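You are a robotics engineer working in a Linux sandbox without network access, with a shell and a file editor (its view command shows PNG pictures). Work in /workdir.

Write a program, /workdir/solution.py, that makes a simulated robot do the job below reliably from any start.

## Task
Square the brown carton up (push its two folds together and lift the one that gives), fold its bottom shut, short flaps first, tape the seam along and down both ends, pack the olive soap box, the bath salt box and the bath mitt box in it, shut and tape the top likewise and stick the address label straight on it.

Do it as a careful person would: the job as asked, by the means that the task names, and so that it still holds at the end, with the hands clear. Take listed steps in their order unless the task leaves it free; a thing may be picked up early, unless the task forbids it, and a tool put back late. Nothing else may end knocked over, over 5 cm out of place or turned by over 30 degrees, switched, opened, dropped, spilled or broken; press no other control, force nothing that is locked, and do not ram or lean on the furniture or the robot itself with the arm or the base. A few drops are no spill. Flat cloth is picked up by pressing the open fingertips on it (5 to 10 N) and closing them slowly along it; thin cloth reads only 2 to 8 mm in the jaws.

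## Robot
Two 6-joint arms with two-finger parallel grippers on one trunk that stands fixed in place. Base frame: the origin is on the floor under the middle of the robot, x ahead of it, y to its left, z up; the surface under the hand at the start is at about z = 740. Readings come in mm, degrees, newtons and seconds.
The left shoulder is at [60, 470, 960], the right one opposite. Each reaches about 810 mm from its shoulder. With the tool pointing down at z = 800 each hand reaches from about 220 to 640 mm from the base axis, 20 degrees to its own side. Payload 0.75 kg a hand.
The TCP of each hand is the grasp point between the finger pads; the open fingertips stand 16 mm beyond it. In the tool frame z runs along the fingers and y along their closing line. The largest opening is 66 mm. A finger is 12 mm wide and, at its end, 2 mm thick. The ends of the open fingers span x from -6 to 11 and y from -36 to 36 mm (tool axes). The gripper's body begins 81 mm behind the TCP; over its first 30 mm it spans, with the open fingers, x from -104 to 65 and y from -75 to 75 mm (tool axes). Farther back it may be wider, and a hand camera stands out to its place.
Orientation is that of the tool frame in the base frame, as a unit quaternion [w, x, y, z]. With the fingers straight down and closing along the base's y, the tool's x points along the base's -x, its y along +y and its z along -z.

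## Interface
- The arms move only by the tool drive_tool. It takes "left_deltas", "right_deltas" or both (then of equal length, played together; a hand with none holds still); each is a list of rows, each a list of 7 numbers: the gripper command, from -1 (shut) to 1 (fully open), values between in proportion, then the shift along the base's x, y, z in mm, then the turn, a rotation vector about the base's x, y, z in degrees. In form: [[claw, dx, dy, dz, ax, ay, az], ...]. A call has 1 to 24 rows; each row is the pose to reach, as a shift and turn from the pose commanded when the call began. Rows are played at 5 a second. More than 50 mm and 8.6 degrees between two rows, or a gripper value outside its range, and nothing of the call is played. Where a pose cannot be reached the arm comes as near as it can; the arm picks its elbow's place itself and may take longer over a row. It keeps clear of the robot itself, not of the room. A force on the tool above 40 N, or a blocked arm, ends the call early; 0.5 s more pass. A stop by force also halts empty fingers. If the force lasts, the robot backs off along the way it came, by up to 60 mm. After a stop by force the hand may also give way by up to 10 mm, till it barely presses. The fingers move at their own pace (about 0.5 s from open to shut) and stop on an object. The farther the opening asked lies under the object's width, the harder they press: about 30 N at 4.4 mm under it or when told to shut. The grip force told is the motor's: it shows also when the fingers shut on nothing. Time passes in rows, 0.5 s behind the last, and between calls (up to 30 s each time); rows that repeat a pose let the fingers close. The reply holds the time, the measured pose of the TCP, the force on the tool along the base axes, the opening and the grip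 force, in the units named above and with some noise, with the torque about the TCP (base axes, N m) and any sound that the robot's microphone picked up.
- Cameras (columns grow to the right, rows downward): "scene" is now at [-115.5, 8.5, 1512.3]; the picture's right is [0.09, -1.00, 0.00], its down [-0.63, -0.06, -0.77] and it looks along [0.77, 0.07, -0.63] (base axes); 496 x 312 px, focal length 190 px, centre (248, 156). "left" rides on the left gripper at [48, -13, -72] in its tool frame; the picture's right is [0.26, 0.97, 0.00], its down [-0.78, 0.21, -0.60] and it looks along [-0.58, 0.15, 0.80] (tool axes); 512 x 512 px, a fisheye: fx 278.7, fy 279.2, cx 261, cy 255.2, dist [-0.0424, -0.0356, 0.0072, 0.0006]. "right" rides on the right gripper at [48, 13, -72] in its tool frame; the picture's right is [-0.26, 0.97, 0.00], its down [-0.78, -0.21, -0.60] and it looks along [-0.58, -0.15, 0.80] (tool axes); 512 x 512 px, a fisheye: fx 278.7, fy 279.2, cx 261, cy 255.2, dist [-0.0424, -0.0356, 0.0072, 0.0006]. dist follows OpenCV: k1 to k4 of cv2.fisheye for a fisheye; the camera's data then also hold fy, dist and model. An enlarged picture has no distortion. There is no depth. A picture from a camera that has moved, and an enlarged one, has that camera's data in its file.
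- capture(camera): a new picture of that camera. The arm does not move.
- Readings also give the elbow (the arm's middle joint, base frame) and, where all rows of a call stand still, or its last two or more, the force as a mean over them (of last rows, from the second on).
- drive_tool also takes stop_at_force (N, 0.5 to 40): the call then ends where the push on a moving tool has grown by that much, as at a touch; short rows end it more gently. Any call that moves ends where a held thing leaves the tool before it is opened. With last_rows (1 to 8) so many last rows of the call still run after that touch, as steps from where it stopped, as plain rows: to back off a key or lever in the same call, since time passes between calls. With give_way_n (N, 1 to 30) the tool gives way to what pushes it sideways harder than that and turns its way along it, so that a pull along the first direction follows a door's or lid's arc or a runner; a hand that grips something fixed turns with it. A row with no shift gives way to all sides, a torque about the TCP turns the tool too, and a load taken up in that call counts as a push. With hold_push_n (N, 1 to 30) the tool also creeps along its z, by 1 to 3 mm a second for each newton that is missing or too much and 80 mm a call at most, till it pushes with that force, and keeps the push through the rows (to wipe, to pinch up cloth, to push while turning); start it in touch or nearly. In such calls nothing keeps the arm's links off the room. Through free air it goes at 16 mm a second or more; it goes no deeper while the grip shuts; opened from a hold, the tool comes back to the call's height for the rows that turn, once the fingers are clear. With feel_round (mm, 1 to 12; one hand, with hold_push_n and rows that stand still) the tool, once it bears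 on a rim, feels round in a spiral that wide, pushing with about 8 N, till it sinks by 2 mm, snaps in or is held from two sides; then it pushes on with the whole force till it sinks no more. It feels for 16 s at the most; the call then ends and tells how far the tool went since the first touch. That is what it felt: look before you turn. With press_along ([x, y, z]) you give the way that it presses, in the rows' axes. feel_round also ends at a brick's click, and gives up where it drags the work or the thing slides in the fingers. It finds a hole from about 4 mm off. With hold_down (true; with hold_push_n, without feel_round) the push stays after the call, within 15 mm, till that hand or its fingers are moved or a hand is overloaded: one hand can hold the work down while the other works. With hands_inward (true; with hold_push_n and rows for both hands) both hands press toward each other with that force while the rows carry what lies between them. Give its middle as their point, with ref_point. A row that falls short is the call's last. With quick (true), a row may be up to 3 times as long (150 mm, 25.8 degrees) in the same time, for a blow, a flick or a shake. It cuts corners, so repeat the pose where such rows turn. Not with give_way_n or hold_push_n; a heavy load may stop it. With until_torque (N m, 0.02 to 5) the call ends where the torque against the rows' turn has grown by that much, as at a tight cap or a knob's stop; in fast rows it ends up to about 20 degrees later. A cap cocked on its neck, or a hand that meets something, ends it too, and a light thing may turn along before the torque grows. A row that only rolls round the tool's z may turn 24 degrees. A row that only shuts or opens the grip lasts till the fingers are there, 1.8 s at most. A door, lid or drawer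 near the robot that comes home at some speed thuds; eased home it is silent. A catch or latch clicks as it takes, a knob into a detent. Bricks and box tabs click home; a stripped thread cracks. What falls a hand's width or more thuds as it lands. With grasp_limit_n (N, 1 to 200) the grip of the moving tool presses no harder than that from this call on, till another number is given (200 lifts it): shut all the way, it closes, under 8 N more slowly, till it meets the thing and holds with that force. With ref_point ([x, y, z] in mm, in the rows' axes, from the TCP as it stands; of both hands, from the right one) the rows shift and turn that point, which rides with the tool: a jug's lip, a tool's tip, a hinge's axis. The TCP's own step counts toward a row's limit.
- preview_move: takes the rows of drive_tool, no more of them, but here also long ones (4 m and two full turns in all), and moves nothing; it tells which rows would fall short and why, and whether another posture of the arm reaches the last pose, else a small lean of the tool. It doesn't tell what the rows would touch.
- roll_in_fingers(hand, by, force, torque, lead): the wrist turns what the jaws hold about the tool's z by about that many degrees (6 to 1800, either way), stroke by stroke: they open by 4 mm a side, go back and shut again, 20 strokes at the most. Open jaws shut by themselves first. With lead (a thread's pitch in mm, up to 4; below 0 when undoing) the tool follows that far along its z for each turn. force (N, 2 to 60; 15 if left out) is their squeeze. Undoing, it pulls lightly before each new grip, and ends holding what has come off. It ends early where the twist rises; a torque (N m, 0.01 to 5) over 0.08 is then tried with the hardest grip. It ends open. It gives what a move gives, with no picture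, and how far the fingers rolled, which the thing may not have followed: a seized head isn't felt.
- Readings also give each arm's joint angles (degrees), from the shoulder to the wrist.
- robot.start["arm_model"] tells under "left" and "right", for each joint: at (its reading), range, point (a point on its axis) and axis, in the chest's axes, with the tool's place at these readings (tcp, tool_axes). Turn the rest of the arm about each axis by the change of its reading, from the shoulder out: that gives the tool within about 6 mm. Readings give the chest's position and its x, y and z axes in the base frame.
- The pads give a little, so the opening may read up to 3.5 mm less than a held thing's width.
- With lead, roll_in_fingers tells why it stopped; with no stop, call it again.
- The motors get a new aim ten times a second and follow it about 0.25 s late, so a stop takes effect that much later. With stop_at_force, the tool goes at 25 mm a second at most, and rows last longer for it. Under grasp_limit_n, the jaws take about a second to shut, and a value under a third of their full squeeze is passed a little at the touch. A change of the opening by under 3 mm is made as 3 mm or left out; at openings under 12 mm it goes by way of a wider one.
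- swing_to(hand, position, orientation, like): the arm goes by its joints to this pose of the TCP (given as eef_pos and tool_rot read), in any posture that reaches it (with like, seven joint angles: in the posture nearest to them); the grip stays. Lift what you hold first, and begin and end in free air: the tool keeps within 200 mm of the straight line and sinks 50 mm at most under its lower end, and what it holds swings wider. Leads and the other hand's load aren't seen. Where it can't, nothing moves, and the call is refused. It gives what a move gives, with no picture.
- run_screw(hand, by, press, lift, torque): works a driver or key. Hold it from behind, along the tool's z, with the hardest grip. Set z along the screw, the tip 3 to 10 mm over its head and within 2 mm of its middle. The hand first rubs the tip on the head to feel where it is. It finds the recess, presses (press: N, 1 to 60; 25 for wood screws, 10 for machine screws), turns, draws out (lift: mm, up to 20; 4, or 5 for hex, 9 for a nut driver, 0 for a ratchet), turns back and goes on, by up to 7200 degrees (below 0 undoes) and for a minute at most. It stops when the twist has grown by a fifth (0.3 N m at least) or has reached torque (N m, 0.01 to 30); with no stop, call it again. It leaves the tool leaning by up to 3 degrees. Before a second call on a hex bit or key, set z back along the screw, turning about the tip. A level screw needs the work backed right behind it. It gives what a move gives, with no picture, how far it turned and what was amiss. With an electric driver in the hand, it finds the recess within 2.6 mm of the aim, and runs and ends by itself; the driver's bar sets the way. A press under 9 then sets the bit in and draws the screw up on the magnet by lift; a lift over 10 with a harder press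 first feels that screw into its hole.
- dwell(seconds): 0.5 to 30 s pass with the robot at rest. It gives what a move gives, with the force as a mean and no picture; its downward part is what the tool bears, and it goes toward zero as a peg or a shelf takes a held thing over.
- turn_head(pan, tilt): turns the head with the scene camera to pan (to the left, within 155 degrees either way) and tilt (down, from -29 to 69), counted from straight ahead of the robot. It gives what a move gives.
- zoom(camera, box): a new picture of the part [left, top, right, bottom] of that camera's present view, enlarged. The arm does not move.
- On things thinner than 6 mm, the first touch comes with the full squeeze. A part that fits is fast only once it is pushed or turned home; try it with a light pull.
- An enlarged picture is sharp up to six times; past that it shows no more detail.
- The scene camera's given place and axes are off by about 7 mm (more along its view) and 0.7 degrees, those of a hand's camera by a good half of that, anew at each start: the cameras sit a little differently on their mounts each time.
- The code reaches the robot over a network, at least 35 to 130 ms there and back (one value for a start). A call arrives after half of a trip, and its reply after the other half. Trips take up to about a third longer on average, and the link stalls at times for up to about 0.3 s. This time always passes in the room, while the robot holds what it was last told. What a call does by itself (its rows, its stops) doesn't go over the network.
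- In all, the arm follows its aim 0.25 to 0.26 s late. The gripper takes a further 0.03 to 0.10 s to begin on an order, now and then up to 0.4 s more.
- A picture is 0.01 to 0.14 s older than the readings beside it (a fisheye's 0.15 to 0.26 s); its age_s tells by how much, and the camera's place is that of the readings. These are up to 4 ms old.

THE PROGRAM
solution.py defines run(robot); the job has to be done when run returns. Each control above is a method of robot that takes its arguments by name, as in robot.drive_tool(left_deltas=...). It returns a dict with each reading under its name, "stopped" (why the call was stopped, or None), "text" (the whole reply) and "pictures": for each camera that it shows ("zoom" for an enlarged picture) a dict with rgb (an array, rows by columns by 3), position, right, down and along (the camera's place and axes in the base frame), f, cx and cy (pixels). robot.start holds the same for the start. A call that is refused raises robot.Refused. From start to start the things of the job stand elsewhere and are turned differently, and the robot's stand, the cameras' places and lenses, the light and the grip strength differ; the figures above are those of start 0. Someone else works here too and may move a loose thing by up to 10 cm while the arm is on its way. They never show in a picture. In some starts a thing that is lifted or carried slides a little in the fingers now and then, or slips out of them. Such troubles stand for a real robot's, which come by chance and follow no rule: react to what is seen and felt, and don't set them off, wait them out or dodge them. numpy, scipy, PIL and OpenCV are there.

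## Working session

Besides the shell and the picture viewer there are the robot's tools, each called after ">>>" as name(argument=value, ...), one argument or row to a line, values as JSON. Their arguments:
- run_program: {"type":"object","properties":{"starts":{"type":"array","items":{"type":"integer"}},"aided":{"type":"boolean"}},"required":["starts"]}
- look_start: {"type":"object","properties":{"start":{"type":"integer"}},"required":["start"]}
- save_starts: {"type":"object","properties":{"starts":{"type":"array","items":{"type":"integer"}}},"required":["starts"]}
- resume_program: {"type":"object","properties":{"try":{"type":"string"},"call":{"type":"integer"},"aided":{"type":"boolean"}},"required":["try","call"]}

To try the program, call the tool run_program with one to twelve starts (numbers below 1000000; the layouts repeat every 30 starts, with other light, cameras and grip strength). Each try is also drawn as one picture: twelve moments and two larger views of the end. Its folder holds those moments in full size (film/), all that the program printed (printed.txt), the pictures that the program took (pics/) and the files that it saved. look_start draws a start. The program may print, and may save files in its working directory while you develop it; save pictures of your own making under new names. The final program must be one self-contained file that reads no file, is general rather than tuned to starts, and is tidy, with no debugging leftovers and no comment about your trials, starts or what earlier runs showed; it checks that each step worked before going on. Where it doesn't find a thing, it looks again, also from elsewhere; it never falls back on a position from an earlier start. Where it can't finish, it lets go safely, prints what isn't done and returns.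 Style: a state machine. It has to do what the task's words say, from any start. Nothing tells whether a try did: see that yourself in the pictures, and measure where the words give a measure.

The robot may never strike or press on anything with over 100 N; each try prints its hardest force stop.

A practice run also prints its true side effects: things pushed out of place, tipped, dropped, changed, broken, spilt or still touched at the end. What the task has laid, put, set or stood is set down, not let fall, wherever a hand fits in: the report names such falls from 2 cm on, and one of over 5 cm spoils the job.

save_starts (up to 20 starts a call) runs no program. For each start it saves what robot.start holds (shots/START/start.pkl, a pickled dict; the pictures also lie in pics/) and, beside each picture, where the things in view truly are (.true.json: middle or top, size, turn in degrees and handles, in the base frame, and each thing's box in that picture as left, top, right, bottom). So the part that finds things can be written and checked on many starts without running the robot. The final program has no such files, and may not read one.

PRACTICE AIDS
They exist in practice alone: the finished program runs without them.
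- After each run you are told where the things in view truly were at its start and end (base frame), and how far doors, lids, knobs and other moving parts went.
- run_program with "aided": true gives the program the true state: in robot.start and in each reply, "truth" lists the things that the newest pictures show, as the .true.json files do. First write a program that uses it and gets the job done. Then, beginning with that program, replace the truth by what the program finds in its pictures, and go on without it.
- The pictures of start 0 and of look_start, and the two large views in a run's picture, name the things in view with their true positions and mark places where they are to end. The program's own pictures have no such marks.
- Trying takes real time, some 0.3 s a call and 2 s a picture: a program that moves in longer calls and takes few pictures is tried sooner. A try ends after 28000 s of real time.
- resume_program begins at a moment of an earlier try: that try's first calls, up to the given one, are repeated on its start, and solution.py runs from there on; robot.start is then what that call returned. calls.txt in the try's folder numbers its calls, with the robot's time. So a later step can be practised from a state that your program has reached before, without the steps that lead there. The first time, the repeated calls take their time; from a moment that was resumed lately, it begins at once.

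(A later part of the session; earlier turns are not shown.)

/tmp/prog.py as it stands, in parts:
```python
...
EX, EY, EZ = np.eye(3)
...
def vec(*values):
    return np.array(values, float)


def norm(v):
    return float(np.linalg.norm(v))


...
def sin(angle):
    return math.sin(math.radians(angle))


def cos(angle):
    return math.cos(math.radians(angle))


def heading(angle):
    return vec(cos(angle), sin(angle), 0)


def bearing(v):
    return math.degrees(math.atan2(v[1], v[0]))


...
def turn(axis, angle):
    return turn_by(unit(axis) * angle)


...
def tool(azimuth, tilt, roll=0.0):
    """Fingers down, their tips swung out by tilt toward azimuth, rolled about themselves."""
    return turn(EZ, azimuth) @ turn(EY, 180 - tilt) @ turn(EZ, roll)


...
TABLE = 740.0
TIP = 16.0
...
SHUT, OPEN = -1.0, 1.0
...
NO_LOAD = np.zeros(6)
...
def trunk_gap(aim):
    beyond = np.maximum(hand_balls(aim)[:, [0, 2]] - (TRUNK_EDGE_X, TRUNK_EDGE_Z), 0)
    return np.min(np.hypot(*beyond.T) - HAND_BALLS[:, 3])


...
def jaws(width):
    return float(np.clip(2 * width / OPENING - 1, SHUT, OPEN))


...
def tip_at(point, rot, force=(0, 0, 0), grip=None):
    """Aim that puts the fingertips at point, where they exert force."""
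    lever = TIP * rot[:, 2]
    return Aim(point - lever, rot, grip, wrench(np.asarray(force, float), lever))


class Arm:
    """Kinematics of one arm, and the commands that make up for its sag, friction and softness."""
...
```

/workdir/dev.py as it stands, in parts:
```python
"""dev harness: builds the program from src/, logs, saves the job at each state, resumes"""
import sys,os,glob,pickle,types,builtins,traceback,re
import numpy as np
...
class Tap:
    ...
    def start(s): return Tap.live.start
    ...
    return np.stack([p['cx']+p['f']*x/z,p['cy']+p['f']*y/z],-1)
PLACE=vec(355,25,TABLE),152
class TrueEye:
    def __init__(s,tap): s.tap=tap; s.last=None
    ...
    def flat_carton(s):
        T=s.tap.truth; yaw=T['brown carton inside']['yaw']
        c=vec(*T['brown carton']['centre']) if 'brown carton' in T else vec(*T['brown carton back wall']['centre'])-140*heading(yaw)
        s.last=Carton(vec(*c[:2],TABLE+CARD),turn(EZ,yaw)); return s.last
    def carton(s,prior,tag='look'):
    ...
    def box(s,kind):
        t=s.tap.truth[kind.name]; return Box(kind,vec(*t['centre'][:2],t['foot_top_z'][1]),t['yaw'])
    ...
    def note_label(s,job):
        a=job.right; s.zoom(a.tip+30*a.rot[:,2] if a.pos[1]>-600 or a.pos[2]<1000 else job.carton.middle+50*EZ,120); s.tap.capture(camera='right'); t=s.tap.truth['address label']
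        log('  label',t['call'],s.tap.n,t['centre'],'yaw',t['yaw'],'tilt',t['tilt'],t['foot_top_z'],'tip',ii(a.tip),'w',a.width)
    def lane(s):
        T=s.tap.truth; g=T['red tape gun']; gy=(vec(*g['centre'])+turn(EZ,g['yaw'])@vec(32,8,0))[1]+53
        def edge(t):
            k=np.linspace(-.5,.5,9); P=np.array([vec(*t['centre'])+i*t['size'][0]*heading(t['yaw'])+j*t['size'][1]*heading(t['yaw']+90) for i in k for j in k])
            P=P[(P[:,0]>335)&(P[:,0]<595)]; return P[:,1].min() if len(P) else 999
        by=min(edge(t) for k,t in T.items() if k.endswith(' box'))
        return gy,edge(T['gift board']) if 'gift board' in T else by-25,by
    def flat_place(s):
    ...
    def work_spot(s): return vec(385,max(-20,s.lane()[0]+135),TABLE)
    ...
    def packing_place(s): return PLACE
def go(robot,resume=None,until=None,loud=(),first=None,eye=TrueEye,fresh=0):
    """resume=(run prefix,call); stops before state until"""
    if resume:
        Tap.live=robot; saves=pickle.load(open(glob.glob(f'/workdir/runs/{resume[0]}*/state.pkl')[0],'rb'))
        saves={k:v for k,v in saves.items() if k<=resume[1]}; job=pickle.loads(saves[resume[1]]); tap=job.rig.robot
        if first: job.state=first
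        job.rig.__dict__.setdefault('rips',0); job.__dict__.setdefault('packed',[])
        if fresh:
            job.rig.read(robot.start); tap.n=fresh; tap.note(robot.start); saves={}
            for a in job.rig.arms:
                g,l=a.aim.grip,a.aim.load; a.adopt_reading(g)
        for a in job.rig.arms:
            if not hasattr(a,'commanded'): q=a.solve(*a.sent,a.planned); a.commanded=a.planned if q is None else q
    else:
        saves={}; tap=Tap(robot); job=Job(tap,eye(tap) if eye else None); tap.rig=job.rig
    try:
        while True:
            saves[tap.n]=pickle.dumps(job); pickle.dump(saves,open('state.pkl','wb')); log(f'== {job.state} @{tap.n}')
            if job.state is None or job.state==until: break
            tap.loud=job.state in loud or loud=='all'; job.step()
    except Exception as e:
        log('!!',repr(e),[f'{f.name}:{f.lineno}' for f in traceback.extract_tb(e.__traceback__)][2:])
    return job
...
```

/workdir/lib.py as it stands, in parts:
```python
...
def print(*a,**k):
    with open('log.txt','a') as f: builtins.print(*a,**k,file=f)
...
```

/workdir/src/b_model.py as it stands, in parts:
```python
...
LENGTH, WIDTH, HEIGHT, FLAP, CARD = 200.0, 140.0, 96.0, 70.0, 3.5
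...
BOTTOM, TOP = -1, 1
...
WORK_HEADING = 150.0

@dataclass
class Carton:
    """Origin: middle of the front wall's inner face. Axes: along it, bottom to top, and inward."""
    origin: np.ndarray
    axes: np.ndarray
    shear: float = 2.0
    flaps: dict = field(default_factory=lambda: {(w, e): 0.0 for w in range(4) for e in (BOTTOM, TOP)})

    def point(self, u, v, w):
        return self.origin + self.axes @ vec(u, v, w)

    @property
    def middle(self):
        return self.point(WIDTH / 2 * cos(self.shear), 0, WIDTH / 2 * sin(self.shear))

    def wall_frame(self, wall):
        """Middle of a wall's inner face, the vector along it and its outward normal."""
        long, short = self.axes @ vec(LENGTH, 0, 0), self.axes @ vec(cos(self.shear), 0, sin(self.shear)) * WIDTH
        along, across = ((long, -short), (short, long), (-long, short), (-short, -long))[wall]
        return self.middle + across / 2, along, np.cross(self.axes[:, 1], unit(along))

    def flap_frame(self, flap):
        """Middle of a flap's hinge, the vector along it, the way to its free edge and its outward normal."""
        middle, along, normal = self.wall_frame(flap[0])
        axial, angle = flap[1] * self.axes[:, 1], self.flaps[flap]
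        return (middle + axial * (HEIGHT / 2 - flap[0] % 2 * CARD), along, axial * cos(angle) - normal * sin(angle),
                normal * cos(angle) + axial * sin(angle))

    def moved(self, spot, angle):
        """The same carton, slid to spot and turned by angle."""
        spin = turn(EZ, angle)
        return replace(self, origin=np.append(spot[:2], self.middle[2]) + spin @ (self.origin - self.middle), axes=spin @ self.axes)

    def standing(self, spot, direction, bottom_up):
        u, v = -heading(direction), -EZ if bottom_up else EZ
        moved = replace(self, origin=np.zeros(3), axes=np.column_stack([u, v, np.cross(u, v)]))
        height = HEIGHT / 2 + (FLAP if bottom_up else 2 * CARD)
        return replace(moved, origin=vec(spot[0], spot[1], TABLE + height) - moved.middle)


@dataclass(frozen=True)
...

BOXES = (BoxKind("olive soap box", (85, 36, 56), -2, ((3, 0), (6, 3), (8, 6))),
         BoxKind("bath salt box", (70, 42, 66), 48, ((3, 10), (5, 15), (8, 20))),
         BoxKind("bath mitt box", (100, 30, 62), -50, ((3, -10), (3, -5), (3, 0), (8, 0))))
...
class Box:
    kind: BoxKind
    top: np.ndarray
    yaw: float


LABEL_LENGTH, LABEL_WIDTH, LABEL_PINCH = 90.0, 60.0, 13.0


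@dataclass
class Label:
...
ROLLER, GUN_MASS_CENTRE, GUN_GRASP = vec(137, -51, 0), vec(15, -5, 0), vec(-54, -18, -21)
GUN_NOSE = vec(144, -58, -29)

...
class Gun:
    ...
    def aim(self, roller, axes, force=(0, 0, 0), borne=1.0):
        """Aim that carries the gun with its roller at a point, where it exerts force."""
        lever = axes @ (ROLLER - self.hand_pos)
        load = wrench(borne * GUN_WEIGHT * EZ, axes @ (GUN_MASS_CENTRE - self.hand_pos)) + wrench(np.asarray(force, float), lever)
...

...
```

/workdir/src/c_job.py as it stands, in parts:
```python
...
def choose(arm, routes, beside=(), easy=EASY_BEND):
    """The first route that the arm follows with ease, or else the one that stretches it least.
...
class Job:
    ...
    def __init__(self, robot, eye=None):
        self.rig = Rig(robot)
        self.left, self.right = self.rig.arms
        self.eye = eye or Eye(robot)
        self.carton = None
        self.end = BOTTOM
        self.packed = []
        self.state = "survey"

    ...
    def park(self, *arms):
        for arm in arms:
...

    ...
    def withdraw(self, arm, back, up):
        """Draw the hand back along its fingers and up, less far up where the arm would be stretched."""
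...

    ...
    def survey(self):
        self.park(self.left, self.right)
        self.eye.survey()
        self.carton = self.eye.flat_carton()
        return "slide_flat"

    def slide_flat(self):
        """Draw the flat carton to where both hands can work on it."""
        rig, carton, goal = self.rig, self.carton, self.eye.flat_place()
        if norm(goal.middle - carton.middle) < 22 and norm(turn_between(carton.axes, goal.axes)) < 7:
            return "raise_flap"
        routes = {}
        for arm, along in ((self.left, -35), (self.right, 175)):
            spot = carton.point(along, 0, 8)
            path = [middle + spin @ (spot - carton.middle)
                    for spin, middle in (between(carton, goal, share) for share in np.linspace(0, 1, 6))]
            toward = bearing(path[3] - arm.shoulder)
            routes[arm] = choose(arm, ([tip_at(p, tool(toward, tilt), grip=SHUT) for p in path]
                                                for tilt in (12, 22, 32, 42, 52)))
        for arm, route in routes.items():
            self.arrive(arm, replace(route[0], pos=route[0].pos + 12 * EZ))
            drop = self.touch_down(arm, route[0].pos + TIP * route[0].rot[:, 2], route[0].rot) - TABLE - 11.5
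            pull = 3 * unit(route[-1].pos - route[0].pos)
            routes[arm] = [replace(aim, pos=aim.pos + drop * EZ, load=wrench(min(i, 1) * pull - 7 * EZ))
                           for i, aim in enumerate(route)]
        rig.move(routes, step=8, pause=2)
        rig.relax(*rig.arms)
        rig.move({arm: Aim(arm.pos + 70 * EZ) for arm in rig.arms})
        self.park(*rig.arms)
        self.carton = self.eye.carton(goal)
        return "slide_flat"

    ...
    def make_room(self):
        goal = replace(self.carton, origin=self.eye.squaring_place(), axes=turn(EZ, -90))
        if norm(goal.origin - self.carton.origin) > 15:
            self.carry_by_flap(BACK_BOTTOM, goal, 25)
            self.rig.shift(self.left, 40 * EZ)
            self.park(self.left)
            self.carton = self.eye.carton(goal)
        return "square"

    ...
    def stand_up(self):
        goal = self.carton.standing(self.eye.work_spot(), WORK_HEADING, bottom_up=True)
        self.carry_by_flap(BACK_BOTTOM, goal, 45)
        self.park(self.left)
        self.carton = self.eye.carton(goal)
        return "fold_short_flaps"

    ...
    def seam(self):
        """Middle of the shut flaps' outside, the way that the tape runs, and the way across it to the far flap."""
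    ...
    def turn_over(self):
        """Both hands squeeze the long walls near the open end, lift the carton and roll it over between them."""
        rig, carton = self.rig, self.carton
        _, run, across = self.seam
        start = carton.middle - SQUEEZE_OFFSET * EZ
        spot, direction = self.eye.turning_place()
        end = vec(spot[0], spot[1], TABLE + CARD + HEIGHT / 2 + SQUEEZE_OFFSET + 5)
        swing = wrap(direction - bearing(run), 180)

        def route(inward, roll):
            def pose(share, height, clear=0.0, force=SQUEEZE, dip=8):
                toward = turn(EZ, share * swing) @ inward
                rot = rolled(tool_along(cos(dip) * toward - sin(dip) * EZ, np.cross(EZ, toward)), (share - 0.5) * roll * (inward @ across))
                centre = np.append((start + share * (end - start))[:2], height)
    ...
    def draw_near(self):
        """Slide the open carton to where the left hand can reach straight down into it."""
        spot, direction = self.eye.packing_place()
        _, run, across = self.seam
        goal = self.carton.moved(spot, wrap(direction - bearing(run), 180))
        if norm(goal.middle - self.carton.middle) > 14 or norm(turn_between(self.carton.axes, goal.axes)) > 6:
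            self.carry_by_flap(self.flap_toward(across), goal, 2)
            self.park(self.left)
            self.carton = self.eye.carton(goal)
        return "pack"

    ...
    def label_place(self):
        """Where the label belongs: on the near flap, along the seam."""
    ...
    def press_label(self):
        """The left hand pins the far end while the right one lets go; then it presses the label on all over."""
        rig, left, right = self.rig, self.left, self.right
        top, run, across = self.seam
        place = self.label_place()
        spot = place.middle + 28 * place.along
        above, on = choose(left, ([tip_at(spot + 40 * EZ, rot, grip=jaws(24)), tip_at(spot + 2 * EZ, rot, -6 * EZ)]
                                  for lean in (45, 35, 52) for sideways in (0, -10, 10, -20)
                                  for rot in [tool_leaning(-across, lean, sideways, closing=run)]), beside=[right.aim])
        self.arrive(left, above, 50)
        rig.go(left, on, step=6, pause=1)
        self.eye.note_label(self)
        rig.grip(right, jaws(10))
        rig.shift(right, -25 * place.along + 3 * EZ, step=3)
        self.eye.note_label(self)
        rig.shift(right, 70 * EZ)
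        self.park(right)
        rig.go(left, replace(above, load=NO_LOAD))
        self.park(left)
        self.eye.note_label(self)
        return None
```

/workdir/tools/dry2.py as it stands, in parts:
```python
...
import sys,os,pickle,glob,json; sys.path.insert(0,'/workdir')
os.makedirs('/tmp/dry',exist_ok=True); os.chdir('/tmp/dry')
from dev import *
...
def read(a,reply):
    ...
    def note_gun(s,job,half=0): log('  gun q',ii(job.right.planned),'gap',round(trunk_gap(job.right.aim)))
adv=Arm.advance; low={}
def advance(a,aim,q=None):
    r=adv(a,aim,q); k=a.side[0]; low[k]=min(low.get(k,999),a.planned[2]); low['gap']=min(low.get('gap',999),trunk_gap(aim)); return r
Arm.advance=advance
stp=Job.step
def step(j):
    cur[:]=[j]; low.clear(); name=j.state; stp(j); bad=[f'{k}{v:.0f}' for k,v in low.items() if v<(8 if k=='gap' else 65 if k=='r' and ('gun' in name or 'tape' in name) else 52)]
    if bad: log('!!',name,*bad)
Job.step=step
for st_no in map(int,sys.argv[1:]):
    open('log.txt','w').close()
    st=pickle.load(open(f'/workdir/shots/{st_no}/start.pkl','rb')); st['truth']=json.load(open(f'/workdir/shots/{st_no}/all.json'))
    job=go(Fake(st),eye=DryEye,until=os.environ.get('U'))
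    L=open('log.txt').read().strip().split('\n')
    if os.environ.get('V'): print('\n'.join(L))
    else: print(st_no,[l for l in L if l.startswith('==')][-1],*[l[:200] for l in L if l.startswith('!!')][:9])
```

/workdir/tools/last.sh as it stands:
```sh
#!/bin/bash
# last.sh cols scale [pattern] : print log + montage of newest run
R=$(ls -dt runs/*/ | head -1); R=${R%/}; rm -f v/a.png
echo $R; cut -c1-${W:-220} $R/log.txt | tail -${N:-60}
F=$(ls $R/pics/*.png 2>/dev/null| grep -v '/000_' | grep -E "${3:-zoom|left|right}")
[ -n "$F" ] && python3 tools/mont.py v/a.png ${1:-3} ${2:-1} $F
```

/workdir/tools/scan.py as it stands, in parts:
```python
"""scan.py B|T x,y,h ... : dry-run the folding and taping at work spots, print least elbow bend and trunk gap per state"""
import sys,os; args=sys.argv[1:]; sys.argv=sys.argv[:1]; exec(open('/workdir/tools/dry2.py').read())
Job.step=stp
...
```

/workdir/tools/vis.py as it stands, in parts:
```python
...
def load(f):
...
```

>>> resume_program(
  try="069_start3",
  call=389,
  aided=true,
)

```text
start 3: the program ran to its end; ended at 760 s after 39 calls; force stops 0; side effects: none; picture: runs/070_start3/film.png
truly, at the start (base frame, mm): olive soap box middle [395.0, 375.0, 776.0], turned -132.0 degrees; brown carton inside top [439.0, 23.0, 813.0], turned -89.0 degrees; bath salt box middle [426.0, 293.0, 781.0], turned -132.0 degrees; bath mitt box middle [507.0, 267.0, 779.0], turned -132.0 degrees; address label middle [475.0, -552.0, 815.0], turned -69.0 degrees; brown carton back bottom flap middle [400.0, -118.0, 751.0], turned to 0.0 degrees (shut 90.0, open 0.0); brown carton back wall middle [484.0, -116.0, 751.0], turned to 178.0 degrees (shut 90.0, open 0.0); brown carton front bottom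 flap middle [397.0, 22.0, 742.0], turned to 0.0 degrees (shut 90.0, open 0.0); brown carton left bottom flap middle [400.0, 52.0, 748.0], turned to 0.0 degrees (shut 90.0, open 0.0); brown carton left wall middle [480.0, 54.0, 748.0], turned to 2.0 degrees (shut 90.0, open 0.0); brown carton back top flap middle [568.0, -114.0, 751.0], turned to 0.0 degrees (shut 90.0, open 0.0); red tape gun middle [432.0, -338.0, 769.0], turned -8.0 degrees; gift board middle [439.0, 308.0, 744.0], turned -132.0 degrees; brown carton front top flap middle [565.0, 26.0, 742.0], turned to 0.0 degrees (shut 90.0, open 0.0); brown carton left top flap middle [560.0, 56.0, 748.0], turned to 0.0 degrees (shut 90.0, open 0.0)
truly, at the end (base frame, mm): brown carton middle [324.0, -30.0, 790.0], turned 154.0 degrees; olive soap box middle [347.0, 22.0, 771.0], turned 62.0 degrees; brown carton inside top [356.0, 34.0, 748.0], turned 154.0 degrees; bath salt box middle [404.0, -6.0, 780.0], turned 59.0 degrees; bath mitt box middle [311.0, 38.0, 778.0], turned 58.0 degrees; address label middle [370.0, -14.0, 840.0], turned -119.0 degrees; label feeder middle [511.0, -538.0, 777.0], turned -69.0 degrees
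truly, parts that move: brown carton back bottom flap turns from 90 (shut) to 0 (open) degrees: 0 at the start, 0 to 90.1 on the way, 90 at the end; brown carton back wall turns from 90 (shut) to 0 (open) degrees: 178 at the start, 87.4 to 178 on the way, 87.4 at the end; brown carton front bottom flap turns from 90 (shut) to 0 (open) degrees: 0 at the start, 0 to 0 on the way, 0 at the end; brown carton left bottom flap turns from 90 (shut) to 0 (open) degrees: 0 at the start, 0 to 89.7 on the way, 89.7 at the end; brown carton left wall turns from 90 (shut) to 0 (open) degrees: 2 at the start, 2 to 92.6 on the way, 92.6 at the end; brown carton back top flap turns from 90 (shut) to 0 (open) degrees: 0 at the start, -0.4 to 90.3 on the way, 90.2 at the end; brown carton front top flap turns from 90 (shut) to 0 (open) degrees: 0 at the start, 0 to 90.3 on the way, 90.2 at the end; brown carton left top flap turns from 90 (shut) to 0 (open) degrees: 0 at the start, 0 to 90 on the way, 89.9 at the end
```

```bash
cd /workdir && W=200 N=70 tools/last.sh 4 0.8 'zoom' | grep -v swing
```

```text
runs/070_start3
== take_label @389
(33, 18, 90) 1
[391] drive R p(399,-587,832) e[-0.2 -0.7  0.8] F(-3,3,4) w21.8 
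[392] drive R p(435,-573,823) e[ 0.3 -0.2 -0.1] F(-4,3,4) w21.8 
  label 394 394 [475.0, -552.0, 816.0] yaw -69.0 tilt 0 [815.0, 817.0] tip (445,-564,815) w 21.8
[395] drive R p(437,-573,825) e[ 2.4 -0.4  2. ] F(-6,3,9) w0.3 
  label 397 397 [477.0, -551.0, 823.0] yaw -69.0 tilt 0 [815.0, 831.0] tip (448,-564,817) w 0.3
[398] drive R p(358,-602,835) e[ 0.6  0.4 -0.3] F(3,-5,-6) w0.1 
  label 400 400 [391.0, -582.0, 813.0] yaw -70.0 tilt 40 [784.0, 841.0] tip (368,-593,827) w 0.1
[401] drive R p(377,-596,932) e[ 0.9 -0.6 -0.8] F(0,0,-5) w0.1 
  label 403 403 [410.0, -574.0, 911.0] yaw -70.0 tilt 38 [884.0, 939.0] tip (387,-587,924) w 0.1
== lay_label @403
[405] drive R p(322,1,941) e[ 0.1 -0.3 -0.5] F(0,4,-5) w0.3 
  label 407 407 [364.0, -12.0, 912.0] yaw -118.0 tilt 40 [883.0, 940.0] tip (336,-1,932) w 0.3
[408] drive R p(329,-2,899) e[-0.2  0.2  2.4] F(-1,1,3) w0.3 
  label 410 410 [371.0, -15.0, 870.0] yaw -118.0 tilt 41 [841.0, 899.0] tip (343,-3,890) w 0.3
[411] drive R p(323,-1,857) e[ 0.7 -1.5  0.1] F(-2,-10,3) w0.3 
  label 413 413 [372.0, -17.0, 848.0] yaw -118.0 tilt 3 [840.0, 857.0] tip (337,-2,849) w 0.3
== press_label @413
[415] drive L p(395,-16,895) e[-0.5 -1.8  1.7] F(2,0,4) w23.7 
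[416] drive L p(392,-11,849) e[-3.1  3.5 -5.7] F(1,0,7) w23.7 
  label 418 418 [372.0, -16.0, 848.0] yaw -118.0 tilt 0 [840.0, 857.0] tip (337,-1,848) w 0.3
[419] drive R p(324,3,858) e[1.2 2.4 0.6] F(-1,2,1) w10.4 
[420] drive R p(300,12,861) e[0.3 0.  0.8] F(-1,-10,3) w10.4 
  label 422 422 [370.0, -14.0, 840.0] yaw -119.0 tilt 0 [840.0, 841.0] tip (314,11,853) w 10.4
[423] drive R p(298,12,929) e[-1.2  0.6 -1.2] F(2,2,-5) w10.4 
[425] drive L p(394,-15,891) e[-1.5 -0.6 -1.8] F(0,-1,-5) w23.7 
  label 428 428 [370.0, -14.0, 840.0] yaw -119.0 tilt 0 [840.0, 841.0] tip (250,-649,1084) w 10.4
== None @428
```

View /workdir/v/a.png

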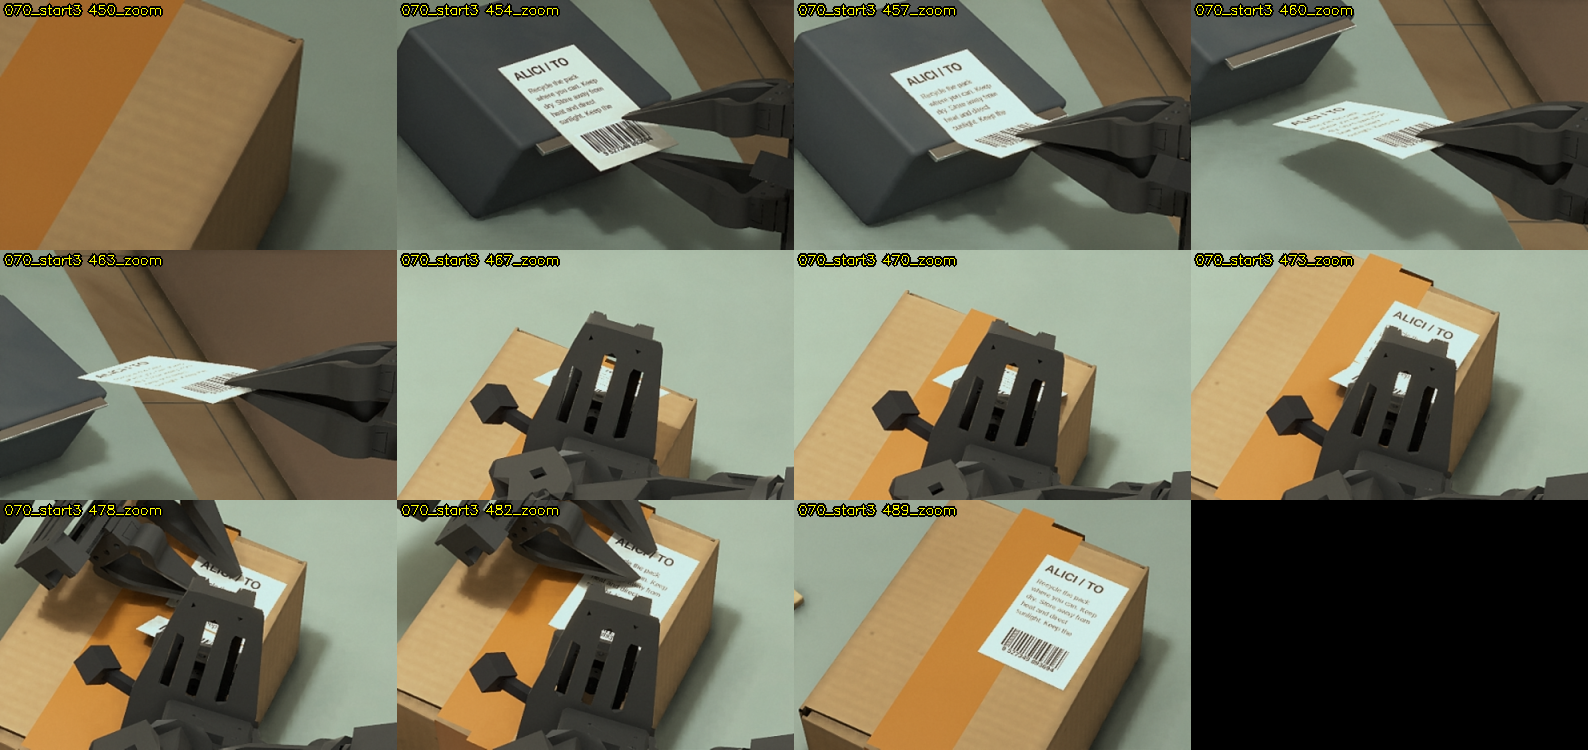

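```bash
cd /workdir
python3 - <<'E'
import cv2,glob,numpy as np
ims=[]
for n in range(30):
    im=cv2.imread(sorted(glob.glob(f'shots/{n}/pics/*scene.png'))[0]); im=cv2.resize(im[:250,48:448],None,fx=0.8,fy=0.8,interpolation=cv2.INTER_AREA); cv2.putText(im,str(n),(3,14),0,0.5,(0,255,255),1); ims.append(im)
cv2.imwrite('v/a.png',np.vstack([np.hstack(ims[i:i+5]) for i in range(0,30,5)]))
E
```

```text
(no output)
```

View /workdir/v/a.png

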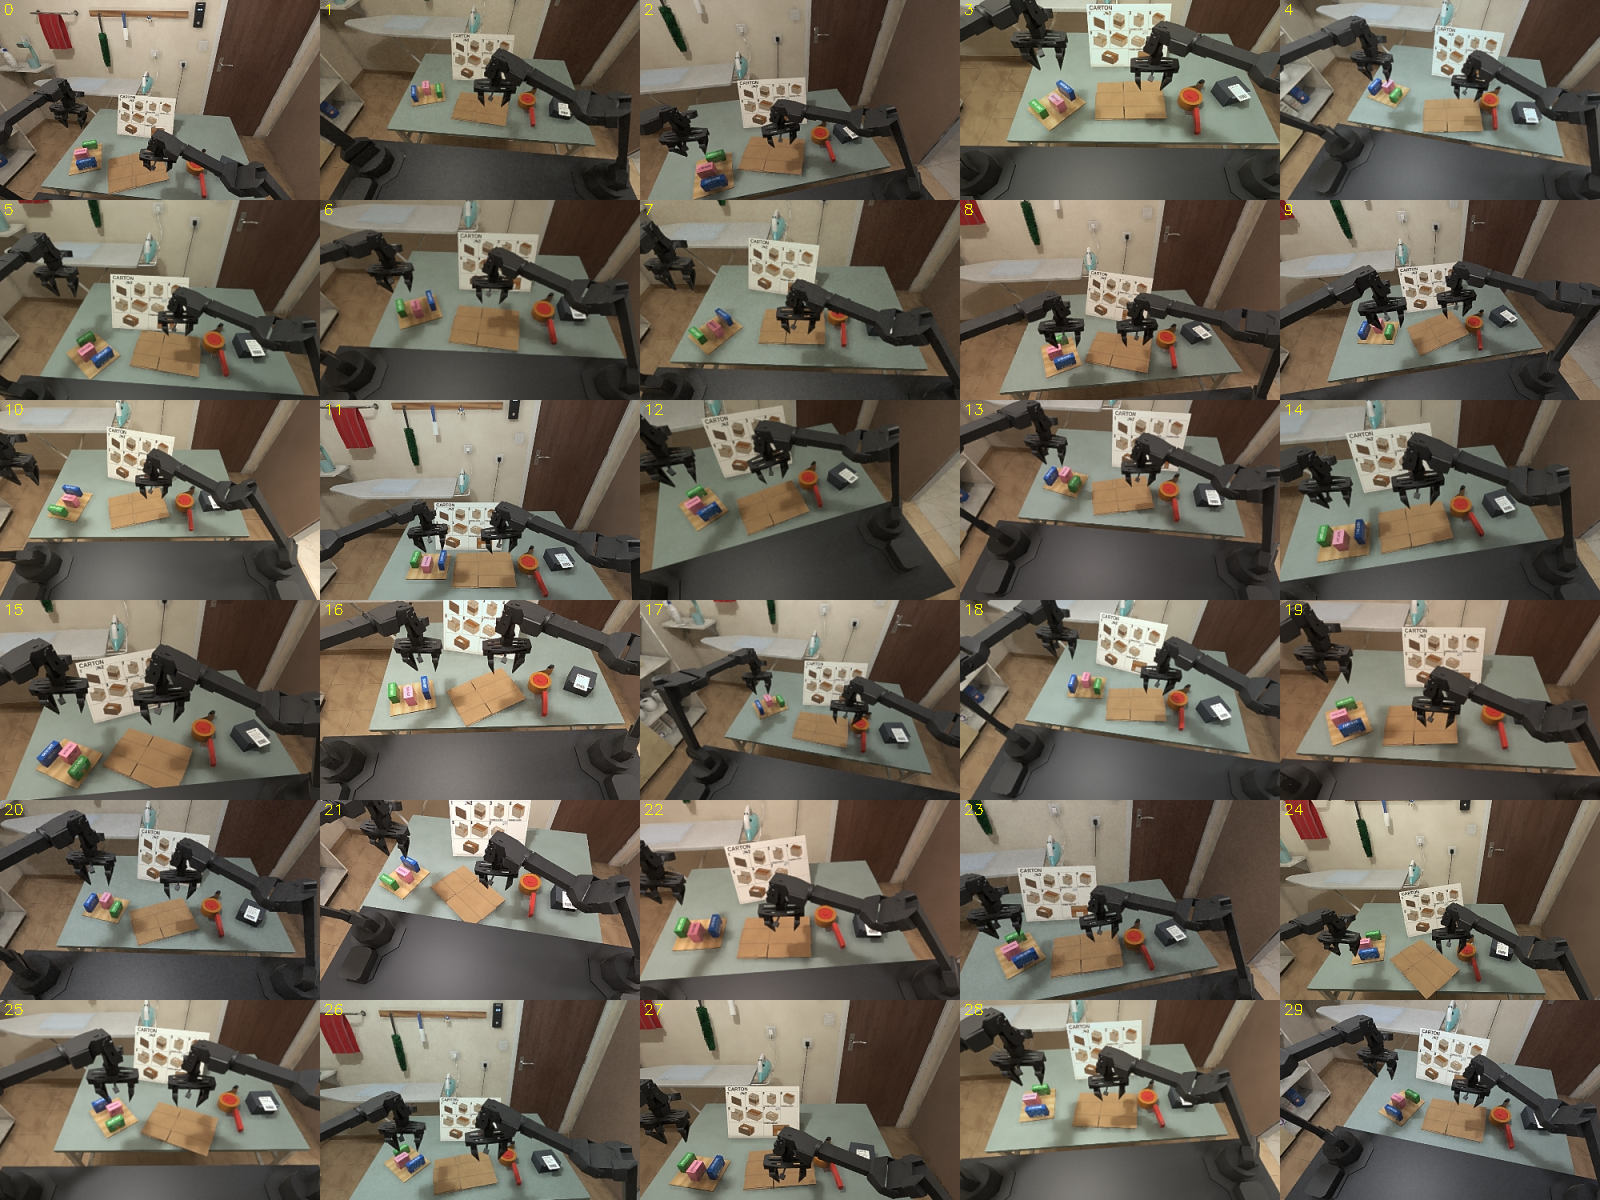

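```bash
cd /workdir && python3 - <<'E'
import json,numpy as np,pickle
names=set()
for n in range(30):
    T={t['name']:t for t in json.load(open(f'shots/{n}/all.json'))}
    names|=set(k for k in T if 'carton' not in k)
    for k,t in T.items():
        if 'leaf' in k or 'sheet' in k or 'instr' in k: print(n,t['centre'],t['size'],t['yaw'],end='; ')
print(names)
P=[]
for n in range(30):
    p=pickle.load(open(f'shots/{n}/start.pkl','rb'))['pictures']['scene']; P.append([*p['position'],p['f']])
P=np.array(P); print(P.min(0),P.max(0))
E
cat tools/vis.py | head -40
```

```text
2 [779.0, -36.0, 873.0] [420.0, 193.0, 265.0] -96.0; 5 [638.0, 124.0, 873.0] [420.0, 193.0, 265.0] -90.0; 11 [702.0, 66.0, 873.0] [420.0, 193.0, 265.0] -92.0; {'gift board', 'bath mitt box', 'red tape gun', 'olive soap box', 'address label', 'label feeder', 'bath salt box'}
[-141.9  -21.4 1479.   184.9] [-113.    16.6 1517.6  247.6]
import sys; sys.path.insert(0,'/workdir')
from lib import *
import cv2,json
from builtins import print
def load(f):
    p={k:(np.array(v) if isinstance(v,list) else v) for k,v in json.load(open(f[:-4]+'.json')).items()}
    p['bgr']=cv2.imread(f); p['rgb']=p['bgr'][...,::-1].copy(); return p
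def rect(p,O,a,b,w,h,res=0.4,grid=20):
    """plane through O; picture right=a, up=b"""
    xs=np.arange(-w/2,w/2,res); ys=np.arange(h/2,-h/2,-res); X,Y=np.meshgrid(xs,ys)
    uv=proj(p,O+X[...,None]*a+Y[...,None]*b).astype(np.float32)-0.5
    im=cv2.remap(p['bgr'],uv[...,0],uv[...,1],cv2.INTER_CUBIC); o=im.copy()
    if grid:
        for x in np.arange(-(w//2//grid)*grid,w/2,grid):
            c=int((x+w/2)/res); cv2.line(o,(c,0),(c,len(ys)),(255,255,0),1); cv2.putText(im,str(int(x)),(c+1,len(ys)-4),0,0.35,(0,255,255))
        for y in np.arange(-(h//2//grid)*grid,h/2,grid):
            r=int((h/2-y)/res); cv2.line(o,(0,r),(len(xs),r),(255,255,0),1); cv2.putText(im,str(int(y)),(1,r-2),0,0.35,(0,255,255))
        im=cv2.addWeighted(im,0.75,o,0.25,0)
    return im
```

```bash
cd /workdir && python3 - <<'E'
p='src/b_model.py'; s=open(p).read()
s+='''

@dataclass
class Lane:
    """The free part of the table: x of its front and back, y of what bounds it on either side."""
    front: float
    back: float
    gun: Gun
    boxes: list

    @property
    def gun_side(self):
        return (self.gun.origin + self.gun.axes @ ROLL)[1] + ROLL_RADIUS

    @property
    def box_side(self):
        return min(box.corners[:, 1].min() for box in self.boxes)

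    @property
    def board_side(self):
        yaw = self.boxes[0].yaw
        middle = np.mean([box.top[1] for box in self.boxes])
        return min(middle - abs(sin(yaw)) * BOARD[0] / 2 - abs(cos(yaw)) * BOARD[1] / 2, self.box_side)

    def lying_place(self, y):
        x = min(max(445, self.front + 145), max(self.back - 126, 425))
        return Carton(vec(x, y, TABLE + CARD), turn(EZ, -90))

    def flat_place(self):
        y = min(self.gun_side + 285, self.board_side - 112)
        return self.lying_place(max(y, min((self.gun_side + self.board_side) / 2 + 70, self.gun_side + 285)))

    def squaring_place(self):
        low, high = self.gun_side + 205, self.box_side - 215
        return self.lying_place(np.clip(0, low, high) if low < high else (low + high) / 2)

    def standing_place(self, wish, leftmost):
        """A spot for the standing carton and the heading of its seam."""
        y = max(min(wish, leftmost), self.gun.origin[1] + 190)
        return vec(max(355 + max(-y, 0) / 4, self.front + 88), y, TABLE), WORK_HEADING + 0.075 * max(y, 0)

    def taping_place(self):
        return self.standing_place(-10, self.box_side - 215)

    def turning_place(self):
        spot, _ = self.taping_place()
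        return np.maximum(spot, (385, -np.inf, 0)), 162.0

    def packing_place(self):
        return self.standing_place(25, self.board_side - 122)
'''
s=s.replace("    top: np.ndarray\n    yaw: float\n",'''    top: np.ndarray
    yaw: float

    @property
    def corners(self):
        signs = np.array([(i, j, k) for i in (-0.5, 0.5) for j in (-0.5, 0.5) for k in (-1, 0)])
        return self.top + signs * self.kind.size @ turn(EZ, self.yaw).T
''')
s=s.replace("GUN_NOSE = vec(144, -58, -29)","GUN_NOSE, ROLL, ROLL_RADIUS = vec(144, -58, -29), vec(32, 8, 0), 52.5")
s=s.replace("BOXES = (","BOARD = (180, 220, 8)\nBOXES = (")
open(p,'w').write(s)

p='src/c_job.py'; s=open(p).read()
s=s.replace('''        self.carton = self.eye.flat_carton()
''','''        self.carton = self.eye.flat_carton()
        self.lane = self.eye.lane()
''')
s=s.replace("self.eye.flat_place()","self.lane.flat_place()")
s=s.replace('''[tip_at(p, tool(toward, tilt), grip=SHUT) for p in path]
                                                for tilt in (12, 22, 32, 42, 52)))''','''[tip_at(p, tool(toward, tilt, 90), grip=SHUT) for p in path]
                                        for tilt in (12, 22, 32, 40, 46)))''')
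s=s.replace("goal = replace(self.carton, origin=self.eye.squaring_place(), axes=turn(EZ, -90))","place = self.lane.squaring_place()\n        goal = replace(self.carton, origin=place.origin, axes=place.axes)")
s=s.replace("self.carton.standing(self.eye.work_spot(), WORK_HEADING, bottom_up=True)","self.carton.standing(*self.lane.taping_place(), bottom_up=True)")
s=s.replace("self.eye.turning_place()","self.lane.turning_place()").replace("self.eye.packing_place()","self.lane.packing_place()")
s=s.replace("self.carton = None\n","self.carton = self.lane = self.gun = None\n")
old=s[s.index("        rig.go(left, replace(above, load=NO_LOAD))\n        self.park(left)\n        self.eye.note_label(self)"):]
new='''        rig.go(left, replace(above, load=NO_LOAD))
        return "smooth_label"

    def smooth_label(self):
        rig, left = self.rig, self.left
        _, _, across = self.seam
        place = self.label_place()
        spots = [place.middle + along * place.along for along in (36, 12, -12, -36)]
        dabs = choose(left, ([aim for spot in spots for aim in (tip_at(spot + 14 * EZ, rot, grip=jaws(30)), tip_at(spot + EZ, rot, -7 * EZ),
                                                                  tip_at(spot + 14 * EZ, rot))]
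                             for tilt in (15, 25, 35) for rot in [tool(bearing(place.along), tilt)]))
        rig.go(left, replace(dabs[0], pos=dabs[0].pos + 30 * EZ))
        rig.go(left, *dabs, step=7)
        self.withdraw(left, 50, 30)
        self.park(left)
        self.eye.note_label(self)
        return None
'''
s=s.replace(old,new).replace("The left hand pins the far end while the right one lets go; then it presses the label on all over.","The left hand pins the far end while the right one lets go.")
open(p,'w').write(s)

p='dev.py'; s=open(p).read()
i=s.index("    def lane(s):"); j=s.index("def go(robot")
s=s[:i]+'''    def lane(s):
        g=s.gun(); n=layout(g.origin)
        return Lane(EDGE[n],{5:541,11:600}.get(n,640),g,[s.box(k) for k in BOXES])
EDGE={0:242,1:320,2:262,3:248,4:244,5:220,6:230,7:250,8:320,9:236,10:256,11:238,12:228,13:250,14:210,15:220,16:250,17:294,18:252,19:260,20:264,21:240,22:220,23:254,24:292,25:302,26:308,27:294,28:246,29:224}
def things(n): return {t['name']:t for t in json.load(open(f'/workdir/shots/{n}/all.json'))}
def layout(gun): return min(range(30),key=lambda n:norm(vec(*things(n)['red tape gun']['centre'])-gun))
'''+s[j:]
s=s.replace("traceback,re","traceback,re,json").replace("PLACE=vec(355,25,TABLE),152\n","")
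open(p,'w').write(s)

p='tools/dry2.py'; s=open(p).read()
s=s.replace("adv=Arm.advance; low={}","""def grid(x,y,z): return np.array([(a,b,c) for a in x for b in y for c in z],float)
L=np.linspace
def hand_points(arm,aim):
    h=(aim.grip+1)*16.5 if aim.grip>-1 else 0; sg=arm.sign
    P=[grid((-6-t*20,6+t*24),(-h-2-t*20,-h,h,h+2+t*20),(-97*t,)) for t in L(0,1,7)]
    P+=[grid(L(-28,28,3),L(-66,66,7),(-97,-135)),grid(L(-104,-55,3),(-22,0,22),(-97,-145)),grid((38,65),(0,26*sg),(-80,-105)),grid((-35,0,35),(-35,0,35),(-160,-190,-216))]
    return aim.pos+(np.vstack(P)+(0,0,TIP))@aim.rot.T
GUNP=np.vstack([[ROLL+52.5*heading(a)+z*EZ for a in range(0,360,20) for z in(-26,26)],grid(L(-153,-35,5),(-29,-7),(-15,15)),grid((125,150),(-63,-25),(-29,26))])
def boxdist(P,c,size,yaw):
    q=np.abs((P-c)@turn(EZ,yaw))-np.asarray(size)/2; return np.min(np.linalg.norm(np.maximum(q,0),axis=1)+np.minimum(q.max(1),0))
def obstacles(j):
    T=j.eye.tap.truth; o={}
    for k in BOXES:
        if k not in j.packed: t=T[k.name]; o[k.name[-8:-4]]=lambda P,t=t:boxdist(P,vec(*t['centre']),t['size'],t['yaw'])
    g=T['red tape gun']; G=turn(EZ,g['yaw']); gc=vec(*g['centre'])
    def gun(P):
        Q=(P-gc)@G; r=np.maximum(np.hypot(*(Q-ROLL)[:,:2].T)-52.5,np.abs(Q[:,2])-29).min()
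        return min(r,boxdist(Q,vec(-94,-18,0),(118,22,30),0),boxdist(Q,vec(120,-35,0),(60,56,58),0))
    o['gun']=gun; l=T['address label']; o['feed']=lambda P:boxdist(P,vec(*l['centre'][:2],777)+38*heading(l['yaw']+90),(120,118,75),l['yaw'])
    f=[t for k,t in T.items() if t.get('size',[0])[0]==420]; f=f[0] if f else dict(centre=(730,0,0),yaw=-90,size=(900,))
    def leaf(P):
        Q=(P-vec(*f['centre'][:2],740))@turn(EZ,f['yaw']+90); return np.maximum.reduce([(-96+Q[:,2]*0.364-Q[:,0])*0.94,np.abs(Q[:,1])-f['size'][0]/2,Q[:,2]-265]).min()
    o['leaf']=leaf; return o
def check(tag,P,skip=()):
    for k,f in obstacles(cur[0]).items():
        if k not in skip: key=tag+'>'+k; low[key]=min(low.get(key,999),f(P))
def carton_points(c):
    P=[]
    for w in range(4):
        m,a,n=c.wall_frame(w); P+=[m+a*i+c.axes[:,1]*k+n*CARD for i in L(-.5,.5,9) for k in L(-48,48,4)]
        for e in (BOTTOM,TOP):
            h,a,o,n=c.flap_frame((w,e)); P+=[h+a*i+o*k+n*CARD for i in L(-.5,.5,9) for k in (35,70)]
    return np.array(P)
adv=Arm.advance; low={}""")
s=s.replace("trunk_gap(aim)); return r","""trunk_gap(aim))
    if cur:
        j=cur[0]; held=k=='r' and j.gun is not None and ('tape' in j.state or 'gun' in j.state)
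        P=hand_points(a,aim); check(k,P,['gun']*held+['feed']*(j.state=='take_label')+([BOXES[len(j.packed)].name[-8:-4]] if j.state=='pack' else []))
        low[k+'>table']=min(low.get(k+'>table',999),P[28+28:,2].min()-740)
        o=j.left if k=='r' else j.right; low['hands']=min(low.get('hands',999),np.linalg.norm(P[:,None]-hand_points(o,o.aim),axis=2).min())
        if held and j.gun.hand_pos is not None and aim.grip==-1:
            G=aim.rot@j.gun.hand_rot.T; Q=aim.pos+(GUNP-j.gun.hand_pos)@G.T; check('G',Q,['gun'])
            if 'gun' in j.state: low['G>carton']=min(low.get('G>carton',999),np.linalg.norm(Q[:,None]-j.cp,axis=2).min())
        if 'gun' in j.state and k=='r': low['r>carton']=min(low.get('r>carton',999),np.linalg.norm(P[:,None]-j.cp,axis=2).min())
    return r""")
s=s.replace("cur[:]=[j]; low.clear(); name=j.state; stp(j);","""cur[:]=[j]; low.clear(); name=j.state; j.cp=carton_points(j.carton) if j.carton else None; stp(j)
    if name!='survey': check('C',carton_points(j.carton))
    if name=='square': check('C',carton_points(replace(j.carton,shear=135)))
   """)
s=s.replace("if v<(8 if k=='gap' else 65 if k=='r' and ('gun' in name or 'tape' in name) else 52)]","if v<(7.5 if k=='gap' else 10 if len(k)>1 else 55 if k=='r' and ('gun' in name or 'tape' in name) else 48)]")
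s=s.replace("*[l[:200] for l in L if l.startswith('!!')][:9])","*[l[2:200]+';' for l in L if l.startswith('!!')][:12])")
open(p,'w').write(s)
E
time (python3 tools/dry2.py $(seq 0 14) > /tmp/d1 & sed 's#/tmp/dry#/tmp/dryb#g' tools/dry2.py > /tmp/dry2b.py; python3 /tmp/dry2b.py $(seq 15 29) > /tmp/d2; wait); cat /tmp/d1 /tmp/d2
```

```text
0 == None @339  slide_flat r46;  open_carton gap5 r>gun8;  square gap5;  turn_over r>gun-5;  fold_short_flaps r>gun8;  smooth_label l20;
1 == survey @0  TypeError("'list' object is not callable") ['step:632', 'survey:670', 'park:638', 'swing:327', 'advance:71', 'hand_points:37'];
2 == survey @0  TypeError("'list' object is not callable") ['step:632', 'survey:670', 'park:638', 'swing:327', 'advance:71', 'hand_points:37'];
3 == survey @0  TypeError("'list' object is not callable") ['step:632', 'survey:670', 'park:638', 'swing:327', 'advance:71', 'hand_points:37'];
4 == survey @0  TypeError("'list' object is not callable") ['step:632', 'survey:670', 'park:638', 'swing:327', 'advance:71', 'hand_points:37'];
5 == survey @0  TypeError("'list' object is not callable") ['step:632', 'survey:670', 'park:638', 'swing:327', 'advance:71', 'hand_points:37'];
6 == survey @0  TypeError("'list' object is not callable") ['step:632', 'survey:670', 'park:638', 'swing:327', 'advance:71', 'hand_points:37'];
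7 == survey @0  TypeError("'list' object is not callable") ['step:632', 'survey:670', 'park:638', 'swing:327', 'advance:71', 'hand_points:37'];
8 == survey @0  TypeError("'list' object is not callable") ['step:632', 'survey:670', 'park:638', 'swing:327', 'advance:71', 'hand_points:37'];
9 == survey @0  TypeError("'list' object is not callable") ['step:632', 'survey:670', 'park:638', 'swing:327', 'advance:71', 'hand_points:37'];
10 == survey @0  TypeError("'list' object is not callable") ['step:632', 'survey:670', 'park:638', 'swing:327', 'advance:71', 'hand_points:37'];
11 == survey @0  TypeError("'list' object is not callable") ['step:632', 'survey:670', 'park:638', 'swing:327', 'advance:71', 'hand_points:37'];
12 == survey @0  TypeError("'list' object is not callable") ['step:632', 'survey:670', 'park:638', 'swing:327', 'advance:71', 'hand_points:37'];
13 == survey @0  TypeError("'list' object is not callable") ['step:632', 'survey:670', 'park:638', 'swing:327', 'advance:71', 'hand_points:37'];
14 == survey @0  TypeError("'list' object is not callable") ['step:632', 'survey:670', 'park:638', 'swing:327', 'advance:71', 'hand_points:37'];
15 == turn_over @150  open_carton gap5;  square gap5;  Trouble('the carton cannot be turned over where it stands') ['step:632', 'turn_over:1088'];
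16 == survey @0  TypeError("'list' object is not callable") ['step:632', 'survey:670', 'park:638', 'swing:327', 'advance:71', 'hand_points:37'];
17 == survey @0  TypeError("'list' object is not callable") ['step:632', 'survey:670', 'park:638', 'swing:327', 'advance:71', 'hand_points:37'];
18 == survey @0  TypeError("'list' object is not callable") ['step:632', 'survey:670', 'park:638', 'swing:327', 'advance:71', 'hand_points:37'];
19 == survey @0  TypeError("'list' object is not callable") ['step:632', 'survey:670', 'park:638', 'swing:327', 'advance:71', 'hand_points:37'];
20 == survey @0  TypeError("'list' object is not callable") ['step:632', 'survey:670', 'park:638', 'swing:327', 'advance:71', 'hand_points:37'];
21 == survey @0  TypeError("'list' object is not callable") ['step:632', 'survey:670', 'park:638', 'swing:327', 'advance:71', 'hand_points:37'];
22 == survey @0  TypeError("'list' object is not callable") ['step:632', 'survey:670', 'park:638', 'swing:327', 'advance:71', 'hand_points:37'];
23 == survey @0  TypeError("'list' object is not callable") ['step:632', 'survey:670', 'park:638', 'swing:327', 'advance:71', 'hand_points:37'];
24 == survey @0  TypeError("'list' object is not callable") ['step:632', 'survey:670', 'park:638', 'swing:327', 'advance:71', 'hand_points:37'];
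25 == survey @0  TypeError("'list' object is not callable") ['step:632', 'survey:670', 'park:638', 'swing:327', 'advance:71', 'hand_points:37'];
26 == survey @0  TypeError("'list' object is not callable") ['step:632', 'survey:670', 'park:638', 'swing:327', 'advance:71', 'hand_points:37'];
27 == survey @0  TypeError("'list' object is not callable") ['step:632', 'survey:670', 'park:638', 'swing:327', 'advance:71', 'hand_points:37'];
28 == survey @0  TypeError("'list' object is not callable") ['step:632', 'survey:670', 'park:638', 'swing:327', 'advance:71', 'hand_points:37'];
29 == survey @0  TypeError("'list' object is not callable") ['step:632', 'survey:670', 'park:638', 'swing:327', 'advance:71', 'hand_points:37'];
real	0m6.041s
user	0m7.853s
sys	0m0.782s
```

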